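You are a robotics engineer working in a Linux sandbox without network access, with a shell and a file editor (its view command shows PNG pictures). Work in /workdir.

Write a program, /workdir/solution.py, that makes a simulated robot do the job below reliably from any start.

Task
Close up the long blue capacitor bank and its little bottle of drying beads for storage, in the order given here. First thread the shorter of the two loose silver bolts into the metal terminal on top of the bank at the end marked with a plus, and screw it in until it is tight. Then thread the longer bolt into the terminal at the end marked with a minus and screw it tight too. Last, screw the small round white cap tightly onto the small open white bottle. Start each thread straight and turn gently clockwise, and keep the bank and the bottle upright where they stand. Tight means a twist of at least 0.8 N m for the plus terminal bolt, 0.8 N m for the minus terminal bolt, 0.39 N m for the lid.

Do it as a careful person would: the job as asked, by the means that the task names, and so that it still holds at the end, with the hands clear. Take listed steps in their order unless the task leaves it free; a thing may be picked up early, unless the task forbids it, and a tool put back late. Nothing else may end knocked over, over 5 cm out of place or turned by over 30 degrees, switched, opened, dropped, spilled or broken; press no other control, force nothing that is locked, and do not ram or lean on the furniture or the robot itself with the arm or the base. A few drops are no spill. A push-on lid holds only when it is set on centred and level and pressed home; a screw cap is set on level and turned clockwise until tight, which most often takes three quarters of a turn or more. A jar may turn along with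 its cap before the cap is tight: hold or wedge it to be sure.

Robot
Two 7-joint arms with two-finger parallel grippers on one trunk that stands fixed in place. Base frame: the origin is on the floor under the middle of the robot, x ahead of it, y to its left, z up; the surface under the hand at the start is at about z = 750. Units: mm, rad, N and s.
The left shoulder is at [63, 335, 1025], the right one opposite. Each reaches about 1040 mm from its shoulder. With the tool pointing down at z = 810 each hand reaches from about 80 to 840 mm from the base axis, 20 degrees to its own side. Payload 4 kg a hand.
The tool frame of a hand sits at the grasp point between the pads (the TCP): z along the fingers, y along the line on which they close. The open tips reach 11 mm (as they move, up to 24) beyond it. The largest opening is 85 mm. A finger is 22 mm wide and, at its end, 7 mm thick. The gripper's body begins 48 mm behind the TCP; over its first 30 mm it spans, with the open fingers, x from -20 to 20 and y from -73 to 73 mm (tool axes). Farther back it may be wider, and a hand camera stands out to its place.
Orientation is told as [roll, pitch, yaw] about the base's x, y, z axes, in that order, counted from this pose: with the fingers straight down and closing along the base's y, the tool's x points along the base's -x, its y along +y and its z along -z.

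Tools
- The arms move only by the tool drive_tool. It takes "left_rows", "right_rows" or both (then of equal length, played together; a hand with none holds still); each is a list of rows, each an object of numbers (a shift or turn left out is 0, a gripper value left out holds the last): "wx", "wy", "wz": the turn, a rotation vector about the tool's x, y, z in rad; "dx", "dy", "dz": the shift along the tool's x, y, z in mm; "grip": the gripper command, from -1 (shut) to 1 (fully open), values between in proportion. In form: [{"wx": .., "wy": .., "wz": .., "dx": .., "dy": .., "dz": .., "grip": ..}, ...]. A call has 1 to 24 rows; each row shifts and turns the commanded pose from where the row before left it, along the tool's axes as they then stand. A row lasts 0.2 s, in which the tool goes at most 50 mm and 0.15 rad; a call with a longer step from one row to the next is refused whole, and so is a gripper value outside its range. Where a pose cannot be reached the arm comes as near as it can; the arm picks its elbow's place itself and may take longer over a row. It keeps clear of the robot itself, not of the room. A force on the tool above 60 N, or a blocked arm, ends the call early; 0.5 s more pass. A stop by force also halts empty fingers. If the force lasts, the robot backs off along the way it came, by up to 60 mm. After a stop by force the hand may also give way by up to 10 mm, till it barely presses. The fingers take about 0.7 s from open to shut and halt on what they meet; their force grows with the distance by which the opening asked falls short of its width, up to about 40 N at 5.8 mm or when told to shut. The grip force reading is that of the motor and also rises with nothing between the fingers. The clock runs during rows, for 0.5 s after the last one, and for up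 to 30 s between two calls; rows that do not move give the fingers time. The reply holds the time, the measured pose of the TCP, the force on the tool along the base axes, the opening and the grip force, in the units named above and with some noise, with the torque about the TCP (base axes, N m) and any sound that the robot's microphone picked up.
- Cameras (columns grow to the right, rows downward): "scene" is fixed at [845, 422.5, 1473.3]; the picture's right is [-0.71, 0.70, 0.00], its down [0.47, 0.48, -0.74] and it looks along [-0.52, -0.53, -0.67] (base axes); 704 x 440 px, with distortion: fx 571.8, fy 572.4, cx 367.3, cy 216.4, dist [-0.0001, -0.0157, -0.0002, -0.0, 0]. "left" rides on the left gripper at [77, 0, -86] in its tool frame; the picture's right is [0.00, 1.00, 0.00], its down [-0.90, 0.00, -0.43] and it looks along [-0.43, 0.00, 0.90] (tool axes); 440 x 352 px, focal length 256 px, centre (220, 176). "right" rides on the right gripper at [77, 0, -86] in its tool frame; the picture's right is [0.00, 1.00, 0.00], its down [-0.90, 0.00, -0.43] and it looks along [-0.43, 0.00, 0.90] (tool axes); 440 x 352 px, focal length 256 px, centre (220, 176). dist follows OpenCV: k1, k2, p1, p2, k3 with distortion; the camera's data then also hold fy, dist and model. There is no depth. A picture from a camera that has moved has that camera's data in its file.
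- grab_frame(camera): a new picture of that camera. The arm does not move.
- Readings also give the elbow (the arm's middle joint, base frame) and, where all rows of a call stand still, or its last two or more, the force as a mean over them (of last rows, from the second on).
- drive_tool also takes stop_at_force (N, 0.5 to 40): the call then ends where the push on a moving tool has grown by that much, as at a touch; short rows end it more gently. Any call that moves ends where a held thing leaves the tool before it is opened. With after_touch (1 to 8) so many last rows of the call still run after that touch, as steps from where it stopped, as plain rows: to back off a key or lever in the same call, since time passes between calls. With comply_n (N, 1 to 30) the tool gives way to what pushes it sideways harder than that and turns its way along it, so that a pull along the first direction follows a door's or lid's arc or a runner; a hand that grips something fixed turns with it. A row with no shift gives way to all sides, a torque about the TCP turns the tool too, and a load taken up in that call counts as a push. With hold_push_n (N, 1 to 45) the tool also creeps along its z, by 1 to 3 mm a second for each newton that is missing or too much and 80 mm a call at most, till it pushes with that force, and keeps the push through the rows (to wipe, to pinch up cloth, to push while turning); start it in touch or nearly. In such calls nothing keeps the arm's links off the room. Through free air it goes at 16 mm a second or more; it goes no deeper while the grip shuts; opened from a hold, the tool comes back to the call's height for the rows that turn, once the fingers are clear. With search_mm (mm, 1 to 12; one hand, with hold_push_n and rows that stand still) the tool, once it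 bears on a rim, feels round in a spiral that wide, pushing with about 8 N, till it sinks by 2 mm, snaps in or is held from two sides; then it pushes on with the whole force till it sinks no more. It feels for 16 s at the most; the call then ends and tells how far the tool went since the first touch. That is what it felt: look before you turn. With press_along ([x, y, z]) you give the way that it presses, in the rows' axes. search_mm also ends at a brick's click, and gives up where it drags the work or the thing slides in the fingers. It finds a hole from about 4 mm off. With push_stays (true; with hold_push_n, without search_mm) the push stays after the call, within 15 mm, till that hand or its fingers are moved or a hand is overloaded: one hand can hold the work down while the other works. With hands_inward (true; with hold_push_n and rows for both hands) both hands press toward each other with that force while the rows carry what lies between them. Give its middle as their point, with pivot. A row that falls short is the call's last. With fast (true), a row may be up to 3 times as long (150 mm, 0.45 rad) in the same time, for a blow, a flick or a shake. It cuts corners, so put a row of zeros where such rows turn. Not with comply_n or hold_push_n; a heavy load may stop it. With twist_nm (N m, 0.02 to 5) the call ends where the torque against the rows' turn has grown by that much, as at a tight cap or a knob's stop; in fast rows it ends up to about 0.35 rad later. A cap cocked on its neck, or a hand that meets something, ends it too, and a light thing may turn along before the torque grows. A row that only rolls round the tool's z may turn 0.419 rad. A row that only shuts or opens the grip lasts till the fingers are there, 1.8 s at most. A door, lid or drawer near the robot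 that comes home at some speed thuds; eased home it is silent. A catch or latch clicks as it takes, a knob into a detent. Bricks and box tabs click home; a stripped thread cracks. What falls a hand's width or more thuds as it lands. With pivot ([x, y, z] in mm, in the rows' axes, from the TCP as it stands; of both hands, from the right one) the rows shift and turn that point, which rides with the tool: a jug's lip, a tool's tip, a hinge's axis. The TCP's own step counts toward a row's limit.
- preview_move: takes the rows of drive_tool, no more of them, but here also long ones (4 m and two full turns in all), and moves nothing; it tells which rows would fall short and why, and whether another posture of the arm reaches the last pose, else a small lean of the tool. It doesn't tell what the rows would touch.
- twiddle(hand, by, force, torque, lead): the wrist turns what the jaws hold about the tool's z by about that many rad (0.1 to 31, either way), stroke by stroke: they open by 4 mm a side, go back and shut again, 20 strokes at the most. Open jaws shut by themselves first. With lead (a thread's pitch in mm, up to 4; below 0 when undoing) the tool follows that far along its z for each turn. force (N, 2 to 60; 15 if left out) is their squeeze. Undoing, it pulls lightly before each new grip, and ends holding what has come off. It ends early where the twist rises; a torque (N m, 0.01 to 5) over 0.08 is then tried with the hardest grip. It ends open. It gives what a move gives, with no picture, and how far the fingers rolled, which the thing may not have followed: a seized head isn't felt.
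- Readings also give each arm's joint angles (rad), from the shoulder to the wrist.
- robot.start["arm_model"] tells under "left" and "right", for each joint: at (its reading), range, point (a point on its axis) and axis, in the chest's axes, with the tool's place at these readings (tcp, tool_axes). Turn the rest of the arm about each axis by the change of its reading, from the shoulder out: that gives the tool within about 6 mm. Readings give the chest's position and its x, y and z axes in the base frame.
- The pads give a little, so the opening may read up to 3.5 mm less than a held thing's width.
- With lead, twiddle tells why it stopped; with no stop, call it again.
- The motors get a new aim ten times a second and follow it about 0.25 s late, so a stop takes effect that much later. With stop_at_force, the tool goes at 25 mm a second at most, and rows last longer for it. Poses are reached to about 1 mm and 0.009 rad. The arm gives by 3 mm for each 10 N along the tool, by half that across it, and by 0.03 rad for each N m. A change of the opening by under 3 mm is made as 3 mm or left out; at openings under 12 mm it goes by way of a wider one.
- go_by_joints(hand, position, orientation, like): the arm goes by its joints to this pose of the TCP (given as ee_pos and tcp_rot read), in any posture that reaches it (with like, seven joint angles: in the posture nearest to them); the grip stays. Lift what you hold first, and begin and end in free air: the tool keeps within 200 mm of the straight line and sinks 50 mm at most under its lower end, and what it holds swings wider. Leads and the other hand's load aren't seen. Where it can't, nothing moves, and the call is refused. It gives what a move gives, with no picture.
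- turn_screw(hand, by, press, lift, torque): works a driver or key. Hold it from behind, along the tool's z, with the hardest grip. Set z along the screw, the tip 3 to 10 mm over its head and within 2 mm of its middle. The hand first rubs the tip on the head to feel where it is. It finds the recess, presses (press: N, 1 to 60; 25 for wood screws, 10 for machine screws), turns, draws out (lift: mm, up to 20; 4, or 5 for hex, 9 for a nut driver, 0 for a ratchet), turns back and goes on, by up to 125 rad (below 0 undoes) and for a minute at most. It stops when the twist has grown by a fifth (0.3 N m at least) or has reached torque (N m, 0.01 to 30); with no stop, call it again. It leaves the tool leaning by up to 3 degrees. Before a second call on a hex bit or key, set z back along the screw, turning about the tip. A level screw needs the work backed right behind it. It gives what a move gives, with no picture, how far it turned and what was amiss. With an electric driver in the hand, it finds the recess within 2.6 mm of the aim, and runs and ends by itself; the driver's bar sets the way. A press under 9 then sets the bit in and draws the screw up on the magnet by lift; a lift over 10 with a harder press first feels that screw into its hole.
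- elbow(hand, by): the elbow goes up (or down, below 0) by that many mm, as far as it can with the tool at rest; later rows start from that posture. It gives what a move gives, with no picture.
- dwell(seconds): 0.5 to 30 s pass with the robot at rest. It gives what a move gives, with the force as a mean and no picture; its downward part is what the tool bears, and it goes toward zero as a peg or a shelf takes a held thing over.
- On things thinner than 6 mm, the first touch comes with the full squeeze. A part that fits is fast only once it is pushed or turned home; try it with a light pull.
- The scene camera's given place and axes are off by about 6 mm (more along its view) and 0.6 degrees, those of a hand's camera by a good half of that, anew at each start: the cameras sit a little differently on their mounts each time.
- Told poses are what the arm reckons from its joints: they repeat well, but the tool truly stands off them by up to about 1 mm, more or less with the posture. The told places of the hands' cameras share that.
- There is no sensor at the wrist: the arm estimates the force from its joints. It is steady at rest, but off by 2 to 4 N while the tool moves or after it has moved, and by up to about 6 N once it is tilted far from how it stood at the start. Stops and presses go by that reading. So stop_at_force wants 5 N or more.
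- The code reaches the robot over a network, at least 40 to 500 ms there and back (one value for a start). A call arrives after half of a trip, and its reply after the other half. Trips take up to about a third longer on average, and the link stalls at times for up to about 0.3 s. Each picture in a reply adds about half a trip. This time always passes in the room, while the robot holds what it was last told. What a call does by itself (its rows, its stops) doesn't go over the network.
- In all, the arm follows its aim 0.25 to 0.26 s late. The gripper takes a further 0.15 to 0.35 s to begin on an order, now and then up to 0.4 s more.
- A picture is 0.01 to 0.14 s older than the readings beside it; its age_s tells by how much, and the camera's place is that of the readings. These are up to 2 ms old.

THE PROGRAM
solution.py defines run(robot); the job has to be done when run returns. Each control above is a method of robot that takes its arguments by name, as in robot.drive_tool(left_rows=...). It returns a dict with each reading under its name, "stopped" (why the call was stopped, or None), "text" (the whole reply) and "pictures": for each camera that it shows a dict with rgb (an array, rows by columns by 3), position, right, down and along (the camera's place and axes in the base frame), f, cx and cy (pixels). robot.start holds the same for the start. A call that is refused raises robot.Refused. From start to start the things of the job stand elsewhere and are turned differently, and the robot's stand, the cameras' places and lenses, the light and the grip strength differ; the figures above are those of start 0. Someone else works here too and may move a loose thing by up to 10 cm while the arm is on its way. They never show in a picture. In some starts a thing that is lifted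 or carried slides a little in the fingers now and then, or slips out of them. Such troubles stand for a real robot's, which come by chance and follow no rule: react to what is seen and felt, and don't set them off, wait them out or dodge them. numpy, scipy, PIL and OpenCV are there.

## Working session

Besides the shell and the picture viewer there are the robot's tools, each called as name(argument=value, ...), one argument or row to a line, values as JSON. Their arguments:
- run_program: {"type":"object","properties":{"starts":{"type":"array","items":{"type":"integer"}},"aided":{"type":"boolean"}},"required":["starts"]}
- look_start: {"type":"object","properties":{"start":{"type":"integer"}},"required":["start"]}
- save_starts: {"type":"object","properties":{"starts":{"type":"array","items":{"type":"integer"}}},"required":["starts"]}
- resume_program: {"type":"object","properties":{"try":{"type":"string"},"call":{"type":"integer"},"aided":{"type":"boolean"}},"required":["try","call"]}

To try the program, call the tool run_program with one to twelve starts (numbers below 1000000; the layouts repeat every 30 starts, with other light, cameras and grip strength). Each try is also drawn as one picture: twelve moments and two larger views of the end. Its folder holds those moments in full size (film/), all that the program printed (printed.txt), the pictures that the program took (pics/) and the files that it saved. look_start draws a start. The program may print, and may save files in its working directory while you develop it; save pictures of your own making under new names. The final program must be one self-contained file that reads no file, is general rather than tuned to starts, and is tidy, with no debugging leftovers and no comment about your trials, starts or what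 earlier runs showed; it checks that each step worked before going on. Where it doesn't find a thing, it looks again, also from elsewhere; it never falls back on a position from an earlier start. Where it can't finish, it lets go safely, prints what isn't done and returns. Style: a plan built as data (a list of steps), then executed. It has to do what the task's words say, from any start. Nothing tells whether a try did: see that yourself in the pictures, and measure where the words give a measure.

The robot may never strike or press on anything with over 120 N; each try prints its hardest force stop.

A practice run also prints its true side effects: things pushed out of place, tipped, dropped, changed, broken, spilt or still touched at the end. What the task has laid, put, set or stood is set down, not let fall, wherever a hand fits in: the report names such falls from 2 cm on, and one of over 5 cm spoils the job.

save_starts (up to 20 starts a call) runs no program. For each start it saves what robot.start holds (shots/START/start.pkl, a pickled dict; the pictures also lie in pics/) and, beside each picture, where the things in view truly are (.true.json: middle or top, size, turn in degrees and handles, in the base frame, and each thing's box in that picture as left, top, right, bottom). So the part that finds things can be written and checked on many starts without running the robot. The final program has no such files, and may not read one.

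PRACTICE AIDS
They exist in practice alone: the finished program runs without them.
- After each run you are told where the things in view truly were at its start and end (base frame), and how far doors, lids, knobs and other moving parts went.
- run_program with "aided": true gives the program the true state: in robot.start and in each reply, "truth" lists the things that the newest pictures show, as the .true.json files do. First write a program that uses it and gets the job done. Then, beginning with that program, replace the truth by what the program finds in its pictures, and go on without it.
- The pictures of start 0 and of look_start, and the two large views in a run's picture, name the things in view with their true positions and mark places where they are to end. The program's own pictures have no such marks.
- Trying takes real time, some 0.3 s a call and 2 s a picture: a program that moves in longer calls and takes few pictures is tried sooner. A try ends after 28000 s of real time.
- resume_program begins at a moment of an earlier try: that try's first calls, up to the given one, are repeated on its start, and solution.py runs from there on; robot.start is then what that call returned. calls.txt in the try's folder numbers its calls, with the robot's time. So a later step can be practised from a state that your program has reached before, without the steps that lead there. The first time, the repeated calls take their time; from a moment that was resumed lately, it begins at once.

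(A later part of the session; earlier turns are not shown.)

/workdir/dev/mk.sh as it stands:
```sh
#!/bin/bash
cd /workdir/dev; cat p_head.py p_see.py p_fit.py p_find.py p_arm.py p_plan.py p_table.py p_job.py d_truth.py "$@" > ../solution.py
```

View /tmp/ends.png

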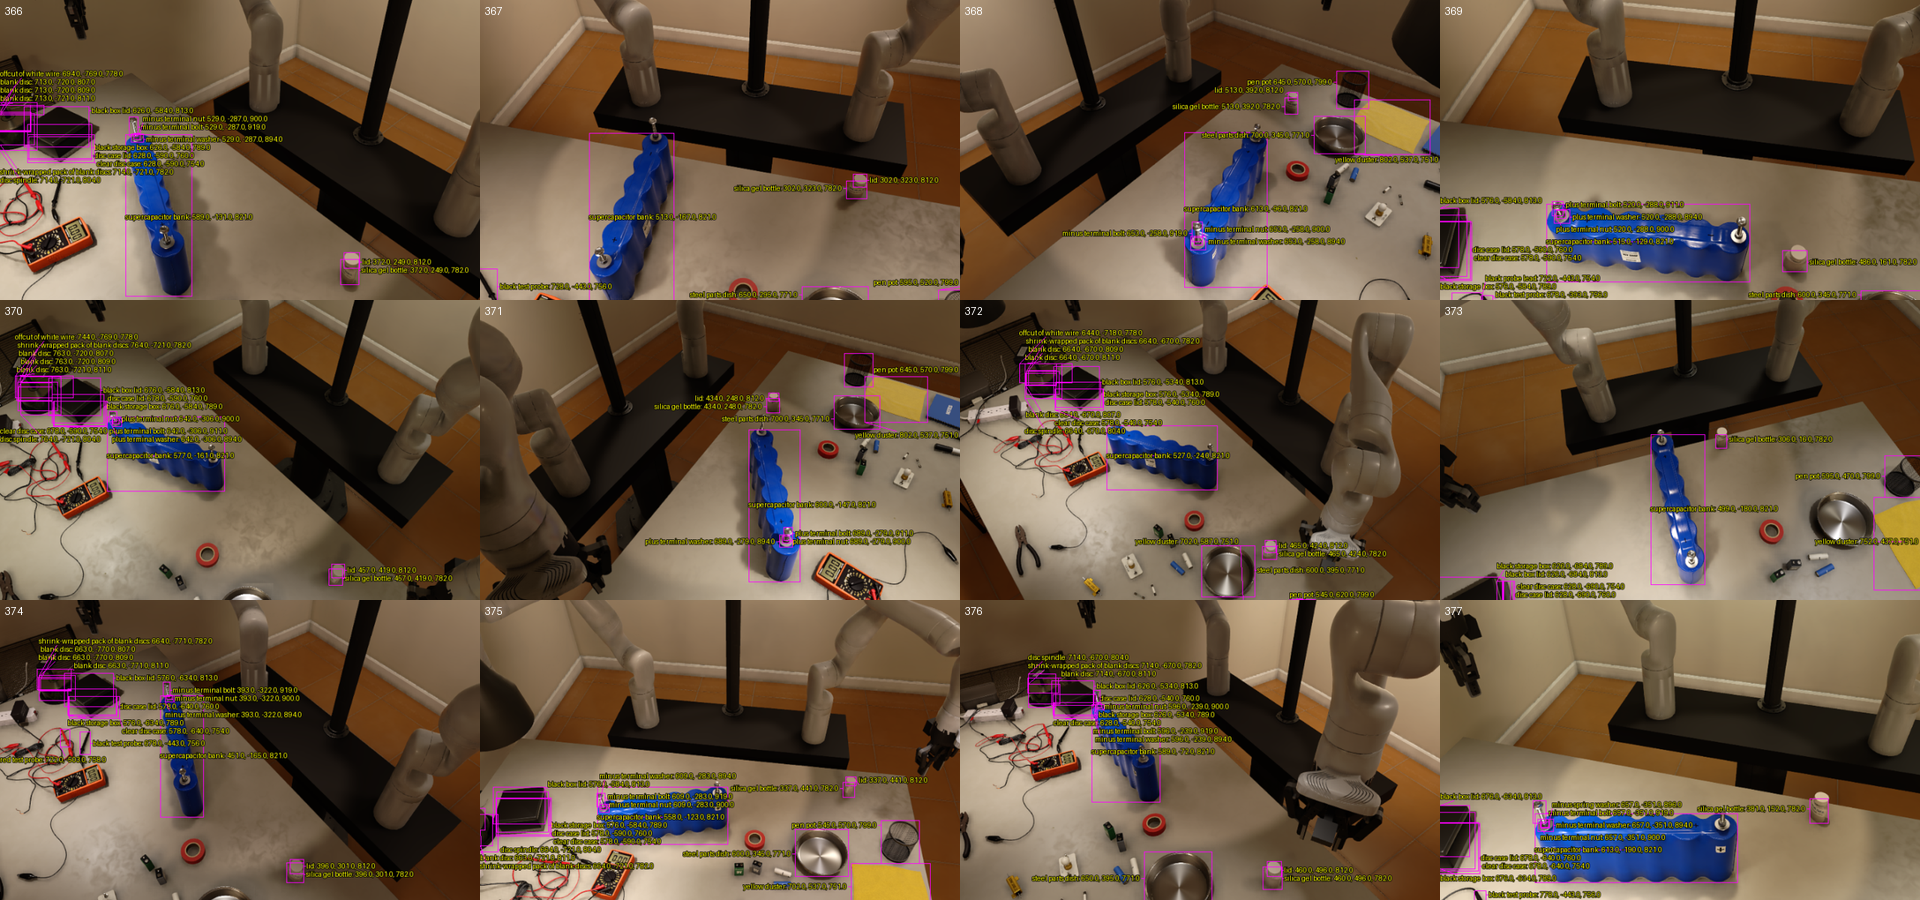

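```bash
cd /workdir/dev && ./mk.sh && for f in e62 e63 e64 e65 e66 e67 e68 e69 e70; do echo "== $f"; cut -c1-170 $f.py | head -14; done | head -130
```

```text
== e62

def run(robot):
    job=Job(robot); hook(job,robot)
    holder,t=sorted(job.arms,key=lambda a:abs(a.axes[2,2]))
    holder.move(holder.position-70*heading(holder.angle)+12*UP)
    p0=t.position; p=p0.copy(); ax=pointing(t.angle-0.2); first=[]
    def yaw():
        y=yaws(job,t); c=np.array([x['centre'] for x in job.raw[-1]['truth'] if x['name']=='plus terminal bolt'][0]); first.append(c)
        p[:2]=(p0+c-first[0])[:2]
        return y[0]-y[2]
    def reset():
        t.grip(40); t.move(p,ax,within=0.5)
        for i in range(3):
            t.grip(0); t.drive([row(rotation=(0,0,-0.05))]*4+[{}]); t.grip(40); t.move(p,ax,within=0.5)
== e63

def run(robot):
    job=Job(robot); hook(job,robot)
    h,t=sorted(job.arms,key=lambda a:abs(a.axes[2,2]))
    p=t.position
    def s(tag):
        print(tag,'t',((t.position-p)@B).round(1).tolist(),(t.read('contact_force')@B).round().tolist(),t.opening,float(t.read('grasp_force')),'h',(h.read('contact_force'
    t.rise(60); ax=pointing(h.angle); y=ax[:,1]; B=np.c_[ax[:,0],y,UP]
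    t.move(t.position,ax,within=0.5); t.grip(50); h.grip(0)
    t.move(p+20*UP+14*y,ax,within=0.5); s('in')
    for i in range(14):
        t.drive([row((0,1,0))]*2+[{}]*2); s('push')
        if abs(t.read('contact_force')@y)>18: break
    for d in (1,1,1,-1,-1,-1,-1,-1,-1,1,1,1):
== e64

def run(robot):
    job=Job(robot); hook(job,robot)
    h,t=sorted(job.arms,key=lambda a:abs(a.axes[2,2]))
    u=heading(h.angle); B=np.c_[u,np.cross(UP,u),UP]
    h.grip(0); t.grip(0)
    for arm,k in ((t,1),(h,0)):
        other=job.other(arm); R=[]; d=B[:,k]; r0=(arm.position-other.position)@d
        def step(s):
            job.link.drive({arm:[row(s*d@arm.axes)]*3,other:[row(-s*d@other.axes)]*3})
            R.append([10*((arm.position-other.position)@d-r0),arm.read('contact_force')@d,other.read('contact_force')@d])
        for s in (1,-1):
            for i in range(26):
                step(s)
== e65

def run(robot):
    job=Job(robot); hook(job,robot)
    holder,turner=sorted(job.arms,key=lambda a:abs(a.axes[2,2]))
    hold=WASHER_HOLDS[0][0]
    ct=at_height(turner.position,SEAT_Z)
    ch=at_height(holder.position+holder.axes@[-PAD_HALF_WIDTH,0,FINGERTIP]-hold.past*heading(holder.angle),SEAT_Z)
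    C={holder:ch,turner:ct}; A={a:a.angle for a in job.arms}
    def yaw():
        y=yaws(job,turner); return y[0]-y[2]
    def sweep(grip,rest,size=0.04):
        job.link.drive({a:[grip_row(grip),{},{}] for a in C}); R=[]
        for i in range(int(0.45/size)):
            job.link.drive({a:a.rows_about(C[a],size,step=size+0.001)+[{}]*rest for a in C}); R.append([a.twist(C[a]) for a in C])
== e66

def run(robot):
    job=Job(robot); hook(job,robot)
    holder,turner=sorted(job.arms,key=lambda a:abs(a.axes[2,2]))
    hold=WASHER_HOLDS[0][0]
    ct=at_height(turner.position,SEAT_Z)
    ch=at_height(holder.position+holder.axes@[-PAD_HALF_WIDTH,0,FINGERTIP]-hold.past*heading(holder.angle),SEAT_Z)
    C={holder:ch,turner:ct}; home={a:(a.position,a.axes) for a in C}
    def sweep(arms,grip,level=None):
        job.link.drive({a:[grip_row(grip),{},{}] for a in arms})
        s=job.link.drive({a:a.rows_about(C[a],0.4 if level is None else 0.2,step=0.03) for a in arms},**(dict(twist_nm=level) if level else {}))
        why=job.link.readings['stopped']; T=sum(a.twist(C[a]) for a in arms)
        job.link.drive({a:[grip_row(40),{},{}] for a in arms})
        job.link.drive({a:a.rows_about(C[a],wrap(a.angle-bearing(np.cross(home[a][1][:,1],-UP))))+[{}] for a in arms})
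== e67

def run(robot):
    job=Job(robot); hook(job,robot)
    holder,turner=sorted(job.arms,key=lambda a:abs(a.axes[2,2]))
    hold=WASHER_HOLDS[0][0]
    ct=at_height(turner.position,SEAT_Z)
    ch=at_height(holder.position+holder.axes@[-PAD_HALF_WIDTH,0,FINGERTIP]-hold.past*heading(holder.angle),SEAT_Z)
    home={a:(a.position,a.axes) for a in job.arms}; C={holder:ch,turner:ct}; A={a:a.angle for a in job.arms}
    def yaw(tag):
        y=yaws(job,turner); print(tag,y[0]-y[2],y[2],end='; ')
    def back(opening):
        job.link.drive({holder:[grip_row(40),{},{}],turner:[grip_row(opening),{},{}]})
        job.link.drive({a:a.rows_about(C[a],wrap(a.angle-A[a]))+[{}] for a in job.arms})
        holder.move(*home[holder],within=0.6)
== e68

def run(robot):
    job=Job(robot); hook(job,robot)
    holder,turner=sorted(job.arms,key=lambda a:abs(a.axes[2,2]))
    hold=WASHER_HOLDS[0][0]
    ct=at_height(turner.position,SEAT_Z)
    ch=at_height(holder.position+holder.axes@[-PAD_HALF_WIDTH,0,FINGERTIP]-hold.past*heading(holder.angle),SEAT_Z)
    home={a:(a.position,a.axes) for a in job.arms}; C={holder:ch,turner:ct}; A={a:a.angle for a in job.arms}
    def yaw(tag):
        y=yaws(job,turner); print(tag,y[0]-y[2],y[2],end='; ')
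    def back(opening):
        job.link.drive({holder:[grip_row(40),{},{}],turner:[grip_row(opening),{},{}]})
        job.link.drive({a:a.rows_about(C[a],wrap(a.angle-A[a]))+[{}] for a in job.arms})
        holder.move(*home[holder],within=0.6)
== e69

def run(robot):
    job=Job(robot); hook(job,robot)
    holder,turner=sorted(job.arms,key=lambda a:abs(a.axes[2,2]))
    hold=WASHER_HOLDS[0][0]
    ct=at_height(turner.position,SEAT_Z)
    ch=at_height(holder.position+holder.axes@[-PAD_HALF_WIDTH,0,FINGERTIP]-hold.past*heading(holder.angle),SEAT_Z)
    C={holder:ch,turner:ct}; A={a:a.angle for a in C}; P={a:a.position for a in C}
    def back():
        job.link.drive({a:[grip_row(40),{},{}] for a in C})
        job.link.drive({a:a.rows_about(C[a],wrap(a.angle-A[a]))+[{}] for a in C})
    for i in range(3):
        job.link.drive({a:[grip_row(0),{},{}] for a in C}); job.link.drive({a:a.rows_about(C[a],0.44,step=0.03) for a in C}); back()
    for grip,l0,n in ((0,0.48,16),(40,0.08,8)):
== e70

def run(robot):
    s=robot.start
    print(s["stopped"])
    for k in s:
        if k.startswith(("left_","right_")): print(k,np.round(s[k],2).tolist())
    for c in ("scene","left","right"):
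        r=robot.grab_frame(camera=c)
        print(c,[(t) for t in r.get("truth",[]) if "minus terminal bolt" in str(t)][:1])
```

run_program(
  starts=[371,372,367],
  aided=true,
)

```text
start 371: the program ran to its end; ended at 1737 s after 798 calls; force stops 0; side effects: none; picture: runs/090_start371/film.png
truly, at the start (base frame, mm): supercapacitor bank middle [606.0, -148.0, 821.0], turned 126.0 degrees; silica gel bottle middle [433.0, 247.0, 782.0], turned -162.0 degrees; lid middle [420.0, 120.0, 756.0], turned 90.0 degrees; minus terminal bolt middle [430.0, -20.0, 784.0], turned 90.0 degrees; minus terminal nut middle [430.0, -20.0, 765.0], turned to 90.0 degrees (shut 0.0, open 12470.0); minus terminal washer middle [430.0, -20.0, 758.0], slid to -0.2 (shut 0.0, open 43.0); plus terminal bolt middle [430.0, -180.0, 776.0], turned 90.0 degrees; plus terminal nut middle [430.0, -180.0, 765.0], turned to 90.0 degrees (shut 0.0, open 7862.0); plus terminal washer middle [430.0, -180.0, 758.0], slid to -0.2 (shut 0.0, open 27.0); insulating tape middle [670.0, 150.0, 759.0], turned 90.0 degrees
truly, at the end (base frame, mm): supercapacitor bank middle [602.0, -149.0, 821.0], turned 124.0 degrees; silica gel bottle middle [437.0, 247.0, 782.0], turned -167.0 degrees; black box lid middle [676.0, -584.0, 813.0], turned 105.0 degrees; pen pot middle [645.0, 570.0, 799.0], turned 90.0 degrees; black storage box middle [676.0, -584.0, 789.0], turned 105.0 degrees; disc case lid middle [678.0, -590.0, 760.0], turned to -0.0 degrees (shut 0.0, open 175.0); clear disc case middle [678.0, -590.0, 754.0], turned 105.0 degrees; plus terminal bolt middle [690.0, -281.0, 911.0], turned -167.0 degrees; plus terminal nut middle [690.0, -281.0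, 900.0], turned to 90.0 degrees (shut 0.0, open 7862.0); plus terminal washer middle [690.0, -281.0, 894.0], slid to -0.1 (shut 0.0, open 27.0); lid middle [437.0, 247.0, 812.0], turned -170.0 degrees; steel parts dish middle [700.0, 345.0, 771.0], turned 90.0 degrees; yellow duster middle [802.0, 537.0, 751.0], its own corners [[905.0, 437.0, 751.0], [904.0, 634.0, 751.0], [706.0, 634.0, 751.0], [707.0, 437.0, 752.0]], 100% lying open
truly, parts that move: minus terminal nut turns from 0 (shut) to 12470 (open) degrees: 90 at the start, 90 to 90 on the way, 90 at the end; minus terminal washer slides from 0 (shut) to 43 (open) mm: -0.2 at the start, -0.2 to 0 on the way, -0.1 at the end; plus terminal nut turns from 0 (shut) to 7862 (open) degrees: 90 at the start, 90 to 90 on the way, 90 at the end; plus terminal washer slides from 0 (shut) to 27 (open) mm: -0.2 at the start, -0.2 to -0 on the way, -0.1 at the end; disc case lid turns from 0 (shut) to 175 (open) degrees: -0 at the start, -0 to -0 on the way, -0 at the end; multimeter range dial turns from 0 (shut) to 180 (open) degrees: 54 at the start, 54 to 54 on the way, 54 at the end; minus spring washer slides from 0 (shut) to 44 (open) mm: 0.3 at the start, 0.3 to 0.3 on the way, 0.3 at the end; plus spring washer slides from 0 (shut) to 28 (open) mm: 0.3 at the start, 0.3 to 0.3 on the way, 0.3 at the end
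Both bolts and the cap are screwed on.

start 372: the program ran to its end; ended at 1681 s after 731 calls; force stops 0; side effects: none; picture: runs/090_start372/film.png
truly, at the start (base frame, mm): supercapacitor bank middle [528.0, -23.0, 821.0], turned 122.0 degrees; silica gel bottle middle [464.0, 424.0, 782.0], turned 163.0 degrees; plus terminal bolt middle [330.0, -130.0, 776.0], turned 90.0 degrees; minus terminal bolt middle [330.0, 30.0, 784.0], turned 90.0 degrees; steel parts dish middle [600.0, 395.0, 771.0], turned 90.0 degrees; insulating tape middle [570.0, 200.0, 759.0], turned 90.0 degrees; lid middle [320.0, 170.0, 756.0], turned 90.0 degrees; plus terminal washer middle [330.0, -130.0, 758.0], slid to -0.2 (shut 0.0, open 27.0); minus terminal nut middle [330.0, 30.0, 765.0], turned to 90.0 degrees (shut 0.0, open 12470.0); minus terminal washer middle [330.0, 30.0, 758.0], slid to -0.2 (shut 0.0, open 43.0); round battery middle [665.0, 291.0, 757.0], turned 78.0 degrees; nine-volt battery middle [668.0, 215.0, 774.0], turned 75.0 degrees; round battery middle [700.0, 291.0, 757.0], turned 98.0 degrees; nine-volt battery middle [680.0, 165.0, 774.0], turned 100.0 degrees; pen pot middle [545.0, 620.0, 799.0], turned 90.0 degrees
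truly, at the end (base frame, mm): supercapacitor bank middle [528.0, -22.0, 821.0], turned 122.0 degrees; silica gel bottle middle [464.0, 424.0, 782.0], turned 159.0 degrees; black box lid middle [576.0, -534.0, 813.0], turned 105.0 degrees; pen pot middle [545.0, 620.0, 799.0], turned 90.0 degrees; lid middle [464.0, 424.0, 812.0], turned -119.0 degrees; black storage box middle [576.0, -534.0, 789.0], turned 105.0 degrees; disc case lid middle [578.0, -540.0, 760.0], turned to -0.0 degrees (shut 0.0, open 175.0); blank disc middle [664.0, -670.0, 811.0], turned -150.0 degrees; blank disc middle [664.0, -670.0, 809.0], turned 170.0 degrees; blank disc middle [664.0, -670.0, 807.0], turned 90.0 degrees; clear disc case middle [578.0, -540.0, 754.0], turned 105.0 degrees; shrink-wrapped pack of blank discs middle [664.0, -670.0, 782.0], turned 90.0 degrees; offcut of white wire middle [644.0, -718.0, 778.0]; disc spindle middle [664.0, -670.0, 804.0], turned 90.0 degrees; steel parts dish middle [600.0, 395.0, 771.0], turned 90.0 degrees; yellow duster middle [702.0, 587.0, 751.0], its own corners [[805.0, 487.0, 751.0], [804.0, 684.0, 751.0], [605.0, 684.0, 751.0], [607.0, 487.0, 752.0]], 100% lying open
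truly, parts that move: plus terminal washer slides from 0 (shut) to 27 (open) mm: -0.2 at the start, -0.2 to 0 on the way, -0.1 at the end; minus terminal nut turns from 0 (shut) to 12470 (open) degrees: 90 at the start, 90 to 90 on the way, 90 at the end; minus terminal washer slides from 0 (shut) to 43 (open) mm: -0.2 at the start, -0.2 to 0 on the way, -0.1 at the end; disc case lid turns from 0 (shut) to 175 (open) degrees: -0 at the start, -0 to -0 on the way, -0 at the end; plus terminal nut turns from 0 (shut) to 7862 (open) degrees: 90 at the start, 90 to 90 on the way, 90 at the end; black probe-end clip lever turns from 0 (shut) to 38 (open) degrees: 3.1 at the start, 3.1 to 3.1 on the way, 3.1 at the end; red probe-end clip lever turns from 0 (shut) to 38 (open) degrees: 3.4 at the start, 3.4 to 3.4 on the way, 3.4 at the end; multimeter range dial turns from 0 (shut) to 180 (open) degrees: 54 at the start, 54 to 54 on the way, 54 at the end
Both bolts and the cap are screwed on.

start 367: the program ran to its end; ended at 1780 s after 842 calls; force stops 0; side effects: none; picture: runs/090_start367/film.png
truly, at the start (base frame, mm): supercapacitor bank middle [513.0, -166.0, 821.0], turned -176.0 degrees; silica gel bottle middle [303.0, 324.0, 782.0], turned 156.0 degrees; plus terminal bolt middle [380.0, -230.0, 776.0], turned 90.0 degrees; minus terminal bolt middle [380.0, -70.0, 784.0], turned 90.0 degrees; plus terminal washer middle [380.0, -230.0, 758.0], slid to -0.2 (shut 0.0, open 27.0); minus terminal nut middle [380.0, -70.0, 765.0], turned to 90.0 degrees (shut 0.0, open 12470.0); minus terminal washer middle [380.0, -70.0, 758.0], slid to -0.2 (shut 0.0, open 43.0); lid middle [370.0, 70.0, 756.0], turned 90.0 degrees
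truly, at the end (base frame, mm): supercapacitor bank middle [512.0, -167.0, 821.0], turned -177.0 degrees; silica gel bottle middle [310.0, 321.0, 782.0], turned 145.0 degrees; black box lid middle [626.0, -634.0, 813.0], turned 105.0 degrees; pen pot middle [595.0, 520.0, 799.0], turned 90.0 degrees; disc case lid middle [628.0, -640.0, 760.0], turned to -0.0 degrees (shut 0.0, open 175.0); clear disc case middle [628.0, -640.0, 754.0], turned 105.0 degrees; lid middle [310.0, 321.0, 812.0], turned -147.0 degrees; black test probe middle [728.0, -443.0, 756.0], turned 57.0 degrees; steel parts dish middle [650.0, 295.0, 771.0], turned 90.0 degrees
truly, parts that move: plus terminal washer slides from 0 (shut) to 27 (open) mm: -0.2 at the start, -0.2 to 0 on the way, -0.1 at the end; minus terminal nut turns from 0 (shut) to 12470 (open) degrees: 90 at the start, 90 to 90 on the way, 90 at the end; minus terminal washer slides from 0 (shut) to 43 (open) mm: -0.2 at the start, -0.2 to 0 on the way, -0.1 at the end; disc case lid turns from 0 (shut) to 175 (open) degrees: -0 at the start, -0 to -0 on the way, -0 at the end; black probe-end clip lever turns from 0 (shut) to 38 (open) degrees: 3.1 at the start, 3.1 to 3.1 on the way, 3.1 at the end; multimeter range dial turns from 0 (shut) to 180 (open) degrees: 54 at the start, 54 to 54 on the way, 54 at the end; plus terminal nut turns from 0 (shut) to 7862 (open) degrees: 90 at the start, 90 to 90 on the way, 90 at the end; red probe-end clip lever turns from 0 (shut) to 38 (open) degrees: 3.4 at the start, 3.4 to 3.4 on the way, 3.4 at the end
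Both bolts and the cap are screwed on.
```

```bash
cd /workdir && cp dev/bak10/solution_088.py solution.py; for s in 371 372 367; do echo == $s; grep -E "stance|twists|SETBACK|askew|bottle turned|cap tw" runs/090_start$s/log.txt | cut -c1-215 | head -34; done
```

```text
== 371
  stance 0.01 left 6.0 [90.0, 14.32, 90.0] [1.19, 1.17, -0.05, 0.59, 1.49, 1.3, -1.72] [712.15, -408.08, 950.0]
   twists [-0.45, -0.48, -0.33, -0.23, -0.33, -0.55] peak -0.15 [0.1, 0.1] [-153.0, nan, 126.0, nan, -162.0]
   twists [0.23, 0.21, 0.24, 0.61, 0.67, 0.79] peak 0.69 [31.4, 29.8] [-161.0, nan, 126.0, nan, -162.0]
   twists [0.81, 0.81, 0.7, 0.39, 0.62, 0.26] peak 0.77 [30.6, 30.4] [-164.0, nan, 126.0, nan, -162.0]
   twists [0.75, 0.55, 0.12, 0.15, 0.45, 0.45] peak 0.47 [30.9, 31.0] [-165.0, nan, 125.0, nan, -162.0]
   twists [0.54, 0.59, 0.18, 0.26, 0.45, -0.08] peak 0.44 [30.4, 31.0] [-165.0, nan, 125.0, nan, -162.0]
   twists [0.43, 0.85, 0.9, 0.9, 0.62, 0.37] peak 0.88 [31.1, 31.0] [-165.0, nan, 125.0, nan, -162.0]
   twists [0.86, 0.7, 0.3, 0.62, 0.56, 0.43] peak 0.62 [30.7, 31.1] [-165.0, nan, 125.0, nan, -162.0]
   twists [0.59, 0.58, 0.42, 0.39, 0.58, 0.53] peak 0.53 [30.9, 31.3] [-165.0, nan, 125.0, nan, -162.0]
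   twists [0.68, 0.88, 0.53, 0.76, 0.36, 0.57] peak 0.72 [31.0, 30.9] [-165.0, nan, 125.0, nan, -162.0]
   twists [0.52, 0.9, 0.68, 0.42, 0.24, 0.5] peak 0.7 [31.0, 30.5] [-165.0, nan, 125.0, nan, -162.0]
   twists [0.78, 0.65, 0.76, 1.03, 0.36, 0.29] peak 0.81 [30.7, 31.0] [-166.0, nan, 125.0, nan, -162.0]
  stance 0.85 left 276.0 [90.0, 26.36, 90.0] [-0.61, 0.7, -0.74, 1.93, 1.9, -1.02, -0.74] [378.05, -24.97, 950.0]
   twists [-0.24, -0.18, -0.01, 0.29, 0.05, 0.04, 0.07, 0.06, 0.06, 0.12, 0.1] peak 0.13 [0.1, 0.1] [-167.0, 160.0, 124.0, 90.0, -162.0]
   twists [0.09, 0.19, 0.36, 0.71, 0.54, 0.54, 0.7, 0.6, 0.65, 0.63, 0.92] peak 0.73 [31.1, 30.6] [-167.0, 148.0, 124.0, 90.0, -162.0]
   twists [0.28, 0.28, 0.61, 0.35, 0.6, 0.72, 0.83, 0.87, 0.82, 0.99, 0.8] peak 0.89 [30.9, 30.4] [-166.0, 148.0, 124.0, 90.0, -162.0]
   twists [0.16, 0.46, 0.27, 0.32, 0.68, 0.87, 0.85, 0.82, 0.63, 0.58, 0.66] peak 0.85 [31.1, 31.3] [-166.0, 149.0, 124.0, 90.0, -162.0]
   twists [0.18, 0.78, 0.59, 0.64, 0.78, 0.71, 0.76, 0.36, 0.47, 0.58, 0.5] peak 0.75 [30.6, 31.3] [-166.0, 149.0, 124.0, 90.0, -162.0]
   twists [0.55, 0.23, 0.34, -0.02, 0.48, 0.61, 0.96, 0.68, 0.56, 0.56, 0.21] peak 0.75 [31.1, 31.1] [-166.0, 148.0, 124.0, 90.0, -162.0]
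   twists [0.37, 0.21, 0.23, 0.68, 0.85, 0.66, 1.19, 0.55, 0.55, 0.7, 0.49] peak 0.9 [30.6, 31.0] [-166.0, 148.0, 124.0, 90.0, -162.0]
   twists [0.29, 0.02, 0.15, 0.38, 0.71, 0.98, 0.65, 0.31, 0.65, 0.73, 0.8] peak 0.78 [30.5, 31.3] [-167.0, 148.0, 124.0, 90.0, -162.0]
  stance 0.25 right 84.0 [4.47, 90.0, 90.0] [0.56, 0.53, 0.06, 2.02, 1.13, -1.11, -0.56] [307.45, 261.04, 980.0]
  side grip, askew -66 [435.5, 236.1, 792.4] yaw [-0.29, 79.87, -95.97] F [0.8, -2.8, 0.7] T [-0.09, 0.08, 0.35] 38.1  []
   twists [-0.01, 0.04, -0.04, -0.1, -0.11, -0.26] peak 0.01 [0.0, 30.8] [nan, 148.0, 124.0, 96.0, -164.0]
  cap tw 0.05 38.1 [   6. -164.] [436.9, 248.1, 833.6] yaw [-0.11, 0.29, 178.71] F [-0.9, 0.9, 6.5] T [-0.22, 0.12, 0.11] 30.4  []
  cap tw 0.11 38.1 [ -83. -164.] [437.1, 248.3, 832.7] yaw [-0.23, 0.52, 178.88] F [-1.1, -0.4, 5.4] T [-0.1, 0.04, 0.21] 30.4  []
  cap tw -0.14 38.1 [-110. -164.] [436.6, 247.9, 832.4] yaw [0.11, 0.4, -118.6] F [-1.0, 0.5, 0.2] T [-0.19, -0.07, -0.05] 30.4 stopped in row 6 (le []
   twists [-0.01, -0.0, -0.11, -0.07, -0.08, -0.08, -0.13, -0.02, 0.03, -0.03, -0.08, 0.1, 0.04, -0.06] peak 0.03 [31.1, 30.9] [nan, 148.0, 124.0, -142.0, -164.0]
  cap tw -0.33 37.6 [-162. -163.] [437.4, 248.5, 832.1] yaw [-0.29, 0.11, -111.84] F [2.3, 0.3, -0.2] T [-0.15, 0.29, -0.27] 30.4 stopped in row 5 (le []
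   twists [0.61, 0.62, 0.7] peak 0.64 [30.8, 31.0] [nan, 148.0, 124.0, -169.0, -165.0]
  bottle turned 5.25 [-170.0, -167.0]
== 372
  stance 0.65 left 12.0 [90.0, 26.36, 90.0] [1.11, 0.92, -0.36, 1.22, -1.46, -1.6, 1.04] [638.73, -285.25, 950.0]
   twists [-0.56, -0.66, -0.46, -0.19, -0.36, -0.49, -0.64, -0.6, -0.42, -0.35, -0.37] peak -0.12 [0.0, 0.1] [-174.0, nan, 122.0, nan, 163.0]
   twists [0.47, 0.28, 0.51, 0.93, 0.79, 0.46, 0.4, 0.43, 0.66, 0.78, 0.77] peak 0.74 [35.7, 35.7] [176.0, nan, 122.0, nan, 163.0]
   twists [0.35, 0.66, 0.67, 0.84, 0.81, 1.02, 0.86, 0.98, 0.38, 0.81, 0.9] peak 0.96 [35.6, 35.8] [174.0, nan, 122.0, nan, 163.0]
   twists [0.37, 0.22, 0.4, 0.7, 1.05, 0.97, 0.89, 0.9, 0.83, 0.28, 0.66] peak 0.97 [36.0, 36.0] [174.0, nan, 122.0, nan, 163.0]
   twists [0.78, 0.28, 0.22, 0.61, 0.74, 0.98, 0.51, 0.74, 0.81, 0.79, 0.64] peak 0.78 [35.9, 35.3] [173.0, nan, 122.0, nan, 163.0]
   twists [0.51, 0.65, 0.66, 0.56, 0.53, 0.94, 0.66, 0.61, 0.8, 0.53, 0.83] peak 0.73 [35.8, 35.7] [173.0, nan, 122.0, nan, 163.0]
   twists [0.83, 0.66, 0.33, 0.39, 0.81, 0.81, 0.65, 0.95, 0.96, 0.41, 0.91] peak 0.85 [35.5, 35.7] [173.0, nan, 122.0, nan, 163.0]
   twists [0.77, 0.26, 0.79, 0.64, 1.28, 1.08, 0.92, 0.94, 1.14, 0.86, 0.92] peak 1.1 [35.5, 36.0] [173.0, nan, 122.0, nan, 163.0]
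  stance 0.59 left 276.0 [90.0, 26.36, 90.0] [-1.0, 0.65, -0.74, 2.02, 2.15, -1.26, -0.74] [310.69, 105.6, 950.0]
   twists [0.04, -0.17, -0.32, 0.04, -0.37, -0.58, -0.42, -0.44, -0.49, -0.44, -0.64] peak 0.01 [0.1, 0.0] [173.0, -129.0, 122.0, 90.0, 163.0]
   twists [0.49, 0.49, 0.36, 0.72, 0.64, 0.87, 0.88, 0.77, 0.88, 0.4, 0.63] peak 0.84 [35.8, 35.7] [173.0, -141.0, 121.0, 90.0, 163.0]
   twists [0.59, 0.37, 0.71, 0.6, 0.63, 0.67, 0.81, 0.52, 0.34, 0.41, 0.26] peak 0.7 [35.7, 36.5] [173.0, -141.0, 121.0, 90.0, 163.0]
   twists [0.56, 0.49, 0.44, 0.34, 0.64, 0.67, 0.86, 0.49, 0.65, 0.2, 0.47] peak 0.72 [35.9, 36.1] [173.0, -142.0, 121.0, 90.0, 163.0]
   twists [0.48, 0.14, 0.28, 0.06, 0.57, 0.79, 0.88, 0.64, 0.57, 0.73, 0.58] peak 0.77 [35.4, 35.5] [173.0, -142.0, 121.0, 90.0, 163.0]
   twists [0.6, 0.49, 0.68, 0.35, 0.72, 0.41, 0.82, 0.67, 0.8, 0.77, 0.75] peak 0.77 [35.6, 36.4] [173.0, -142.0, 121.0, 90.0, 163.0]
   twists [0.23, 0.37, 0.56, 0.26, 1.03, 0.61, 0.63, 0.54, 0.05, 0.41, 0.47] peak 0.76 [35.8, 35.9] [173.0, -142.0, 121.0, 90.0, 163.0]
   twists [0.74, 0.51, 0.18, 0.27, 0.81, 0.67, 0.71, 0.47, 0.53, 0.69, 0.91] peak 0.73 [36.1, 35.5] [173.0, -142.0, 122.0, 90.0, 163.0]
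  stance 0.37 right 48.0 [45.0, 90.0, 90.0] [1.17, 0.7, -0.16, 1.66, -0.7, -0.77, 0.57] [367.04, 511.36, 980.0]
  side grip, askew -66 [455.7, 416.1, 791.8] yaw [0.52, 79.81, -131.32] F [0.1, -1.1, 0.4] T [0.08, 0.14, 0.0] 37.6  []
   twists [0.12, 0.08, 0.04, 0.01, -0.03, 0.03] peak 0.08 [0.0, 35.3] [nan, -141.0, 122.0, 148.0, 163.0]
  cap tw -0.01 37.6 [ 58. 163.] [463.4, 424.2, 833.8] yaw [0.0, 0.17, -176.7] F [-4.0, -1.1, 5.8] T [0.22, -0.21, -0.02] 30.4  []
  cap tw -0.06 37.6 [ -8. 163.] [463.0, 424.1, 833.3] yaw [-0.11, 0.06, -152.58] F [-1.6, -0.3, 2.3] T [0.16, -0.25, -0.1] 30.4 stopped in row 13 (l []
   twists [-0.03, 0.07, 0.01, 0.04, -0.03, -0.09, 0.01, 0.08, 0.11, 0.0, -0.02, -0.02, -0.06, -0.12] peak 0.07 [35.9, 35.1] [nan, -141.0, 122.0, -40.0, 163.0]
  cap tw -0.32 37.6 [-105.  163.] [463.7, 424.3, 832.8] yaw [-0.29, 0.11, -152.18] F [-2.4, 1.0, 2.3] T [-0.12, -0.21, -0.31] 30.0 stopped in row 13 (l []
   twists [0.38, 0.43, 0.4, 0.51, 0.53, 0.68] peak 0.57 [35.9, 35.3] [nan, -141.0, 122.0, -118.0, 161.0]
  bottle turned 5.25 [-119.0, 159.0]
== 367
  stance 0.63 left 294.0 [90.0, 26.36, 90.0] [0.65, 0.71, 0.58, 1.75, -2.12, 1.26, 2.29] [552.51, -211.14, 950.0]
   twists [-0.26, -0.7, -0.3, -0.28, -0.43, -0.12, -0.28, -0.78, -0.79, -0.9, -0.65] peak -0.09 [0.2, 0.0] [93.0, 90.0, -177.0, nan, 156.0]
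   twists [0.9, 0.31, 0.5, 0.55, 0.92, 0.65, 0.81, 0.72, 0.55, 0.66, 0.82] peak 0.79 [29.1, 29.0] [82.0, 90.0, -177.0, nan, 156.0]
   twists [0.84, 1.17, 0.95, 0.73, 0.74, 0.8, 0.45, 0.77, 0.35, 0.69, 0.32] peak 0.99 [29.1, 28.8] [81.0, 90.0, -177.0, nan, 156.0]
   twists [0.4, 0.64, 0.42, 0.81, 0.54, 0.64, 0.43, 0.53, 0.46, 0.47, 0.6] peak 0.66 [28.4, 28.8] [81.0, 90.0, -177.0, nan, 156.0]
   twists [0.55, 0.74, 0.45, 0.74, 0.77, 0.65, 0.73, 0.76, 0.2, 0.52, 0.64] peak 0.72 [28.9, 28.7] [81.0, 90.0, -177.0, nan, 156.0]
   twists [0.43, 0.45, 0.56, 0.65, 0.83, 0.18, 0.25, 0.55, 0.25, 0.04, 0.48] peak 0.68 [29.1, 28.5] [81.0, 90.0, -177.0, nan, 156.0]
   twists [0.64, 0.8, 1.0, 0.66, 0.91, 0.64, 0.32, 0.22, 0.3, 0.33, 0.5] peak 0.86 [28.9, 28.4] [81.0, 90.0, -177.0, nan, 156.0]
   twists [0.74, 0.47, 0.73, 1.08, 0.84, 0.77, 0.55, 0.51, 0.23, 0.34, 0.42] peak 0.89 [28.7, 29.2] [80.0, 90.0, -177.0, nan, 156.0]
  stance 0.79 left 258.0 [90.0, 26.36, 90.0] [0.06, 0.56, -0.36, 2.01, 1.64, -1.18, -0.62] [219.47, -149.64, 950.0]
   twists [-0.76, -0.69, -0.77, -0.95, -1.01, -1.05, -1.17, -1.11, -0.93, -1.17, -1.31] peak -0.25 [0.1, 0.0] [nan, -177.0, -177.0, 90.0, 156.0]
   twists [0.35, 0.05, 0.61, 0.53, 0.38, 0.19, 0.44, 0.61, 0.44, 0.72, 0.36] peak 0.59 [28.5, 28.5] [nan, 173.0, -177.0, 90.0, 156.0]
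   twists [0.61, 0.66, 1.11, 0.79, 0.93, 0.3, 0.04, 0.64, 0.85, 0.49, 0.14] peak 0.95 [29.3, 29.1] [nan, 172.0, -177.0, 90.0, 156.0]
   twists [0.64, 0.73, 0.9, 0.81, 0.51, 0.47, 0.76, 0.52, 0.27, 0.94, 0.28] peak 0.82 [28.4, 28.9] [nan, 171.0, -177.0, 90.0, 156.0]
   twists [0.52, 0.81, 0.73, 0.67, 0.54, 0.71, 0.81, 0.92, 0.54, 0.82, 0.72] peak 0.81 [28.6, 29.2] [nan, 171.0, -177.0, 90.0, 156.0]
   twists [0.75, 0.52, 0.63, 0.78, 1.13, 0.64, 0.49, 0.74, 0.73, 0.57, 0.99] peak 0.85 [28.4, 28.6] [nan, 171.0, -177.0, 90.0, 156.0]
   twists [0.92, 0.64, 0.54, 0.48, 0.67, 0.36, 0.13, 0.65, 0.57, 0.68, 0.88] peak 0.71 [29.2, 28.3] [nan, 171.0, -177.0, 90.0, 156.0]
   twists [0.42, 0.38, 0.47, 0.89, 0.54, 0.56, 0.22, 0.37, 0.42, 0.44, 0.72] peak 0.66 [28.7, 28.9] [nan, 171.0, -177.0, 90.0, 156.0]
  stance 0.08 right 66.0 [45.0, 90.0, 90.0] [1.26, 0.42, -0.03, 2.26, -0.16, -0.94, 0.09] [423.81, 268.93, 980.0]
  side grip, askew -84 [300.4, 311.6, 792.0] yaw [0.69, 79.93, -113.33] F [-0.3, 0.3, 2.2] T [-0.38, 0.4, -0.34] 40.3  []
   twists [0.1, 0.11, 0.08, 0.06, 0.09, 0.04] peak 0.1 [0.1, 28.5] [nan, nan, -177.0, 127.0, 155.0]
  cap tw 0.05 40.3 [ 37. 155.] [304.5, 320.6, 833.8] yaw [-0.11, -0.11, -158.88] F [-1.0, -2.5, 6.2] T [0.73, 0.12, -0.03] 30.4  []
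  cap tw -0.08 40.3 [-53. 155.] [304.5, 320.2, 832.7] yaw [-0.4, -0.11, -159.0] F [0.8, -1.4, 3.3] T [0.63, 0.23, -0.15] 30.4  []
  cap tw -0.26 40.3 [-124.  155.] [304.1, 319.7, 832.2] yaw [-0.29, 0.29, -140.32] F [1.7, -2.2, 0.9] T [0.6, 0.32, -0.36] 30.4 stopped in row 15 (l []
   twists [0.2, 0.28, 0.28, 0.17, 0.18, 0.19, 0.21, 0.12, 0.05, 0.08, 0.44, 0.41, 0.34, 0.48] peak 0.41 [29.4, 26.9] [nan, nan, -177.0, -156.0, 132.0]
  cap tw -0.28 37.7 [-157.  132.] [304.4, 320.1, 832.8] yaw [0.0, -0.17, -71.22] F [0.4, -3.5, 1.1] T [0.95, 0.1, -0.39] 30.4 stopped in row 2 (le []
   twists [0.52, 0.38, 0.3, 0.21, 0.19, 0.14, 0.04, -0.01, -0.0, -0.03, -0.12, -0.12, -0.14, 0.06] peak 0.4 [29.1, 26.5] [nan, nan, -177.0, 171.0, 100.0]
  cap tw -0.33 30.7 [166.  95.] [303.8, 319.5, 833.2] yaw [-0.29, 0.0, -73.4] F [-0.3, -1.8, -0.7] T [0.5, 0.17, -0.48] 30.4 stopped in row 3 (le []
   twists [0.26, 0.19, 0.24, 0.18, 0.1, 0.01, -0.07, 0.12, 0.32, 0.47, 0.42, 0.34, 0.29, 0.23] peak 0.41 [29.4, 25.8] [nan, nan, -177.0, 133.0, 63.0]
  cap tw -0.30 27.3 [124.  54.] [304.4, 320.9, 833.0] yaw [-0.11, 0.0, -79.93] F [-0.5, 0.0, -0.9] T [0.34, 0.26, -0.38] 30.4 stopped in row 3 (le []
   twists [0.48, 0.73, 0.79] peak 0.66 [29.7, 26.5] [nan, nan, -177.0, 118.0, 51.0]
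  bottle turned -96.0 [-147.0, 145.0]
```

```bash
cd /workdir; cmp solution.py dev/bak10/solution_088.py && echo same; wc solution.py; ls runs | tail -5
```

```text
same
 1669 10468 88001 solution.py
089_start376
089_start377
090_start367
090_start371
090_start372
```

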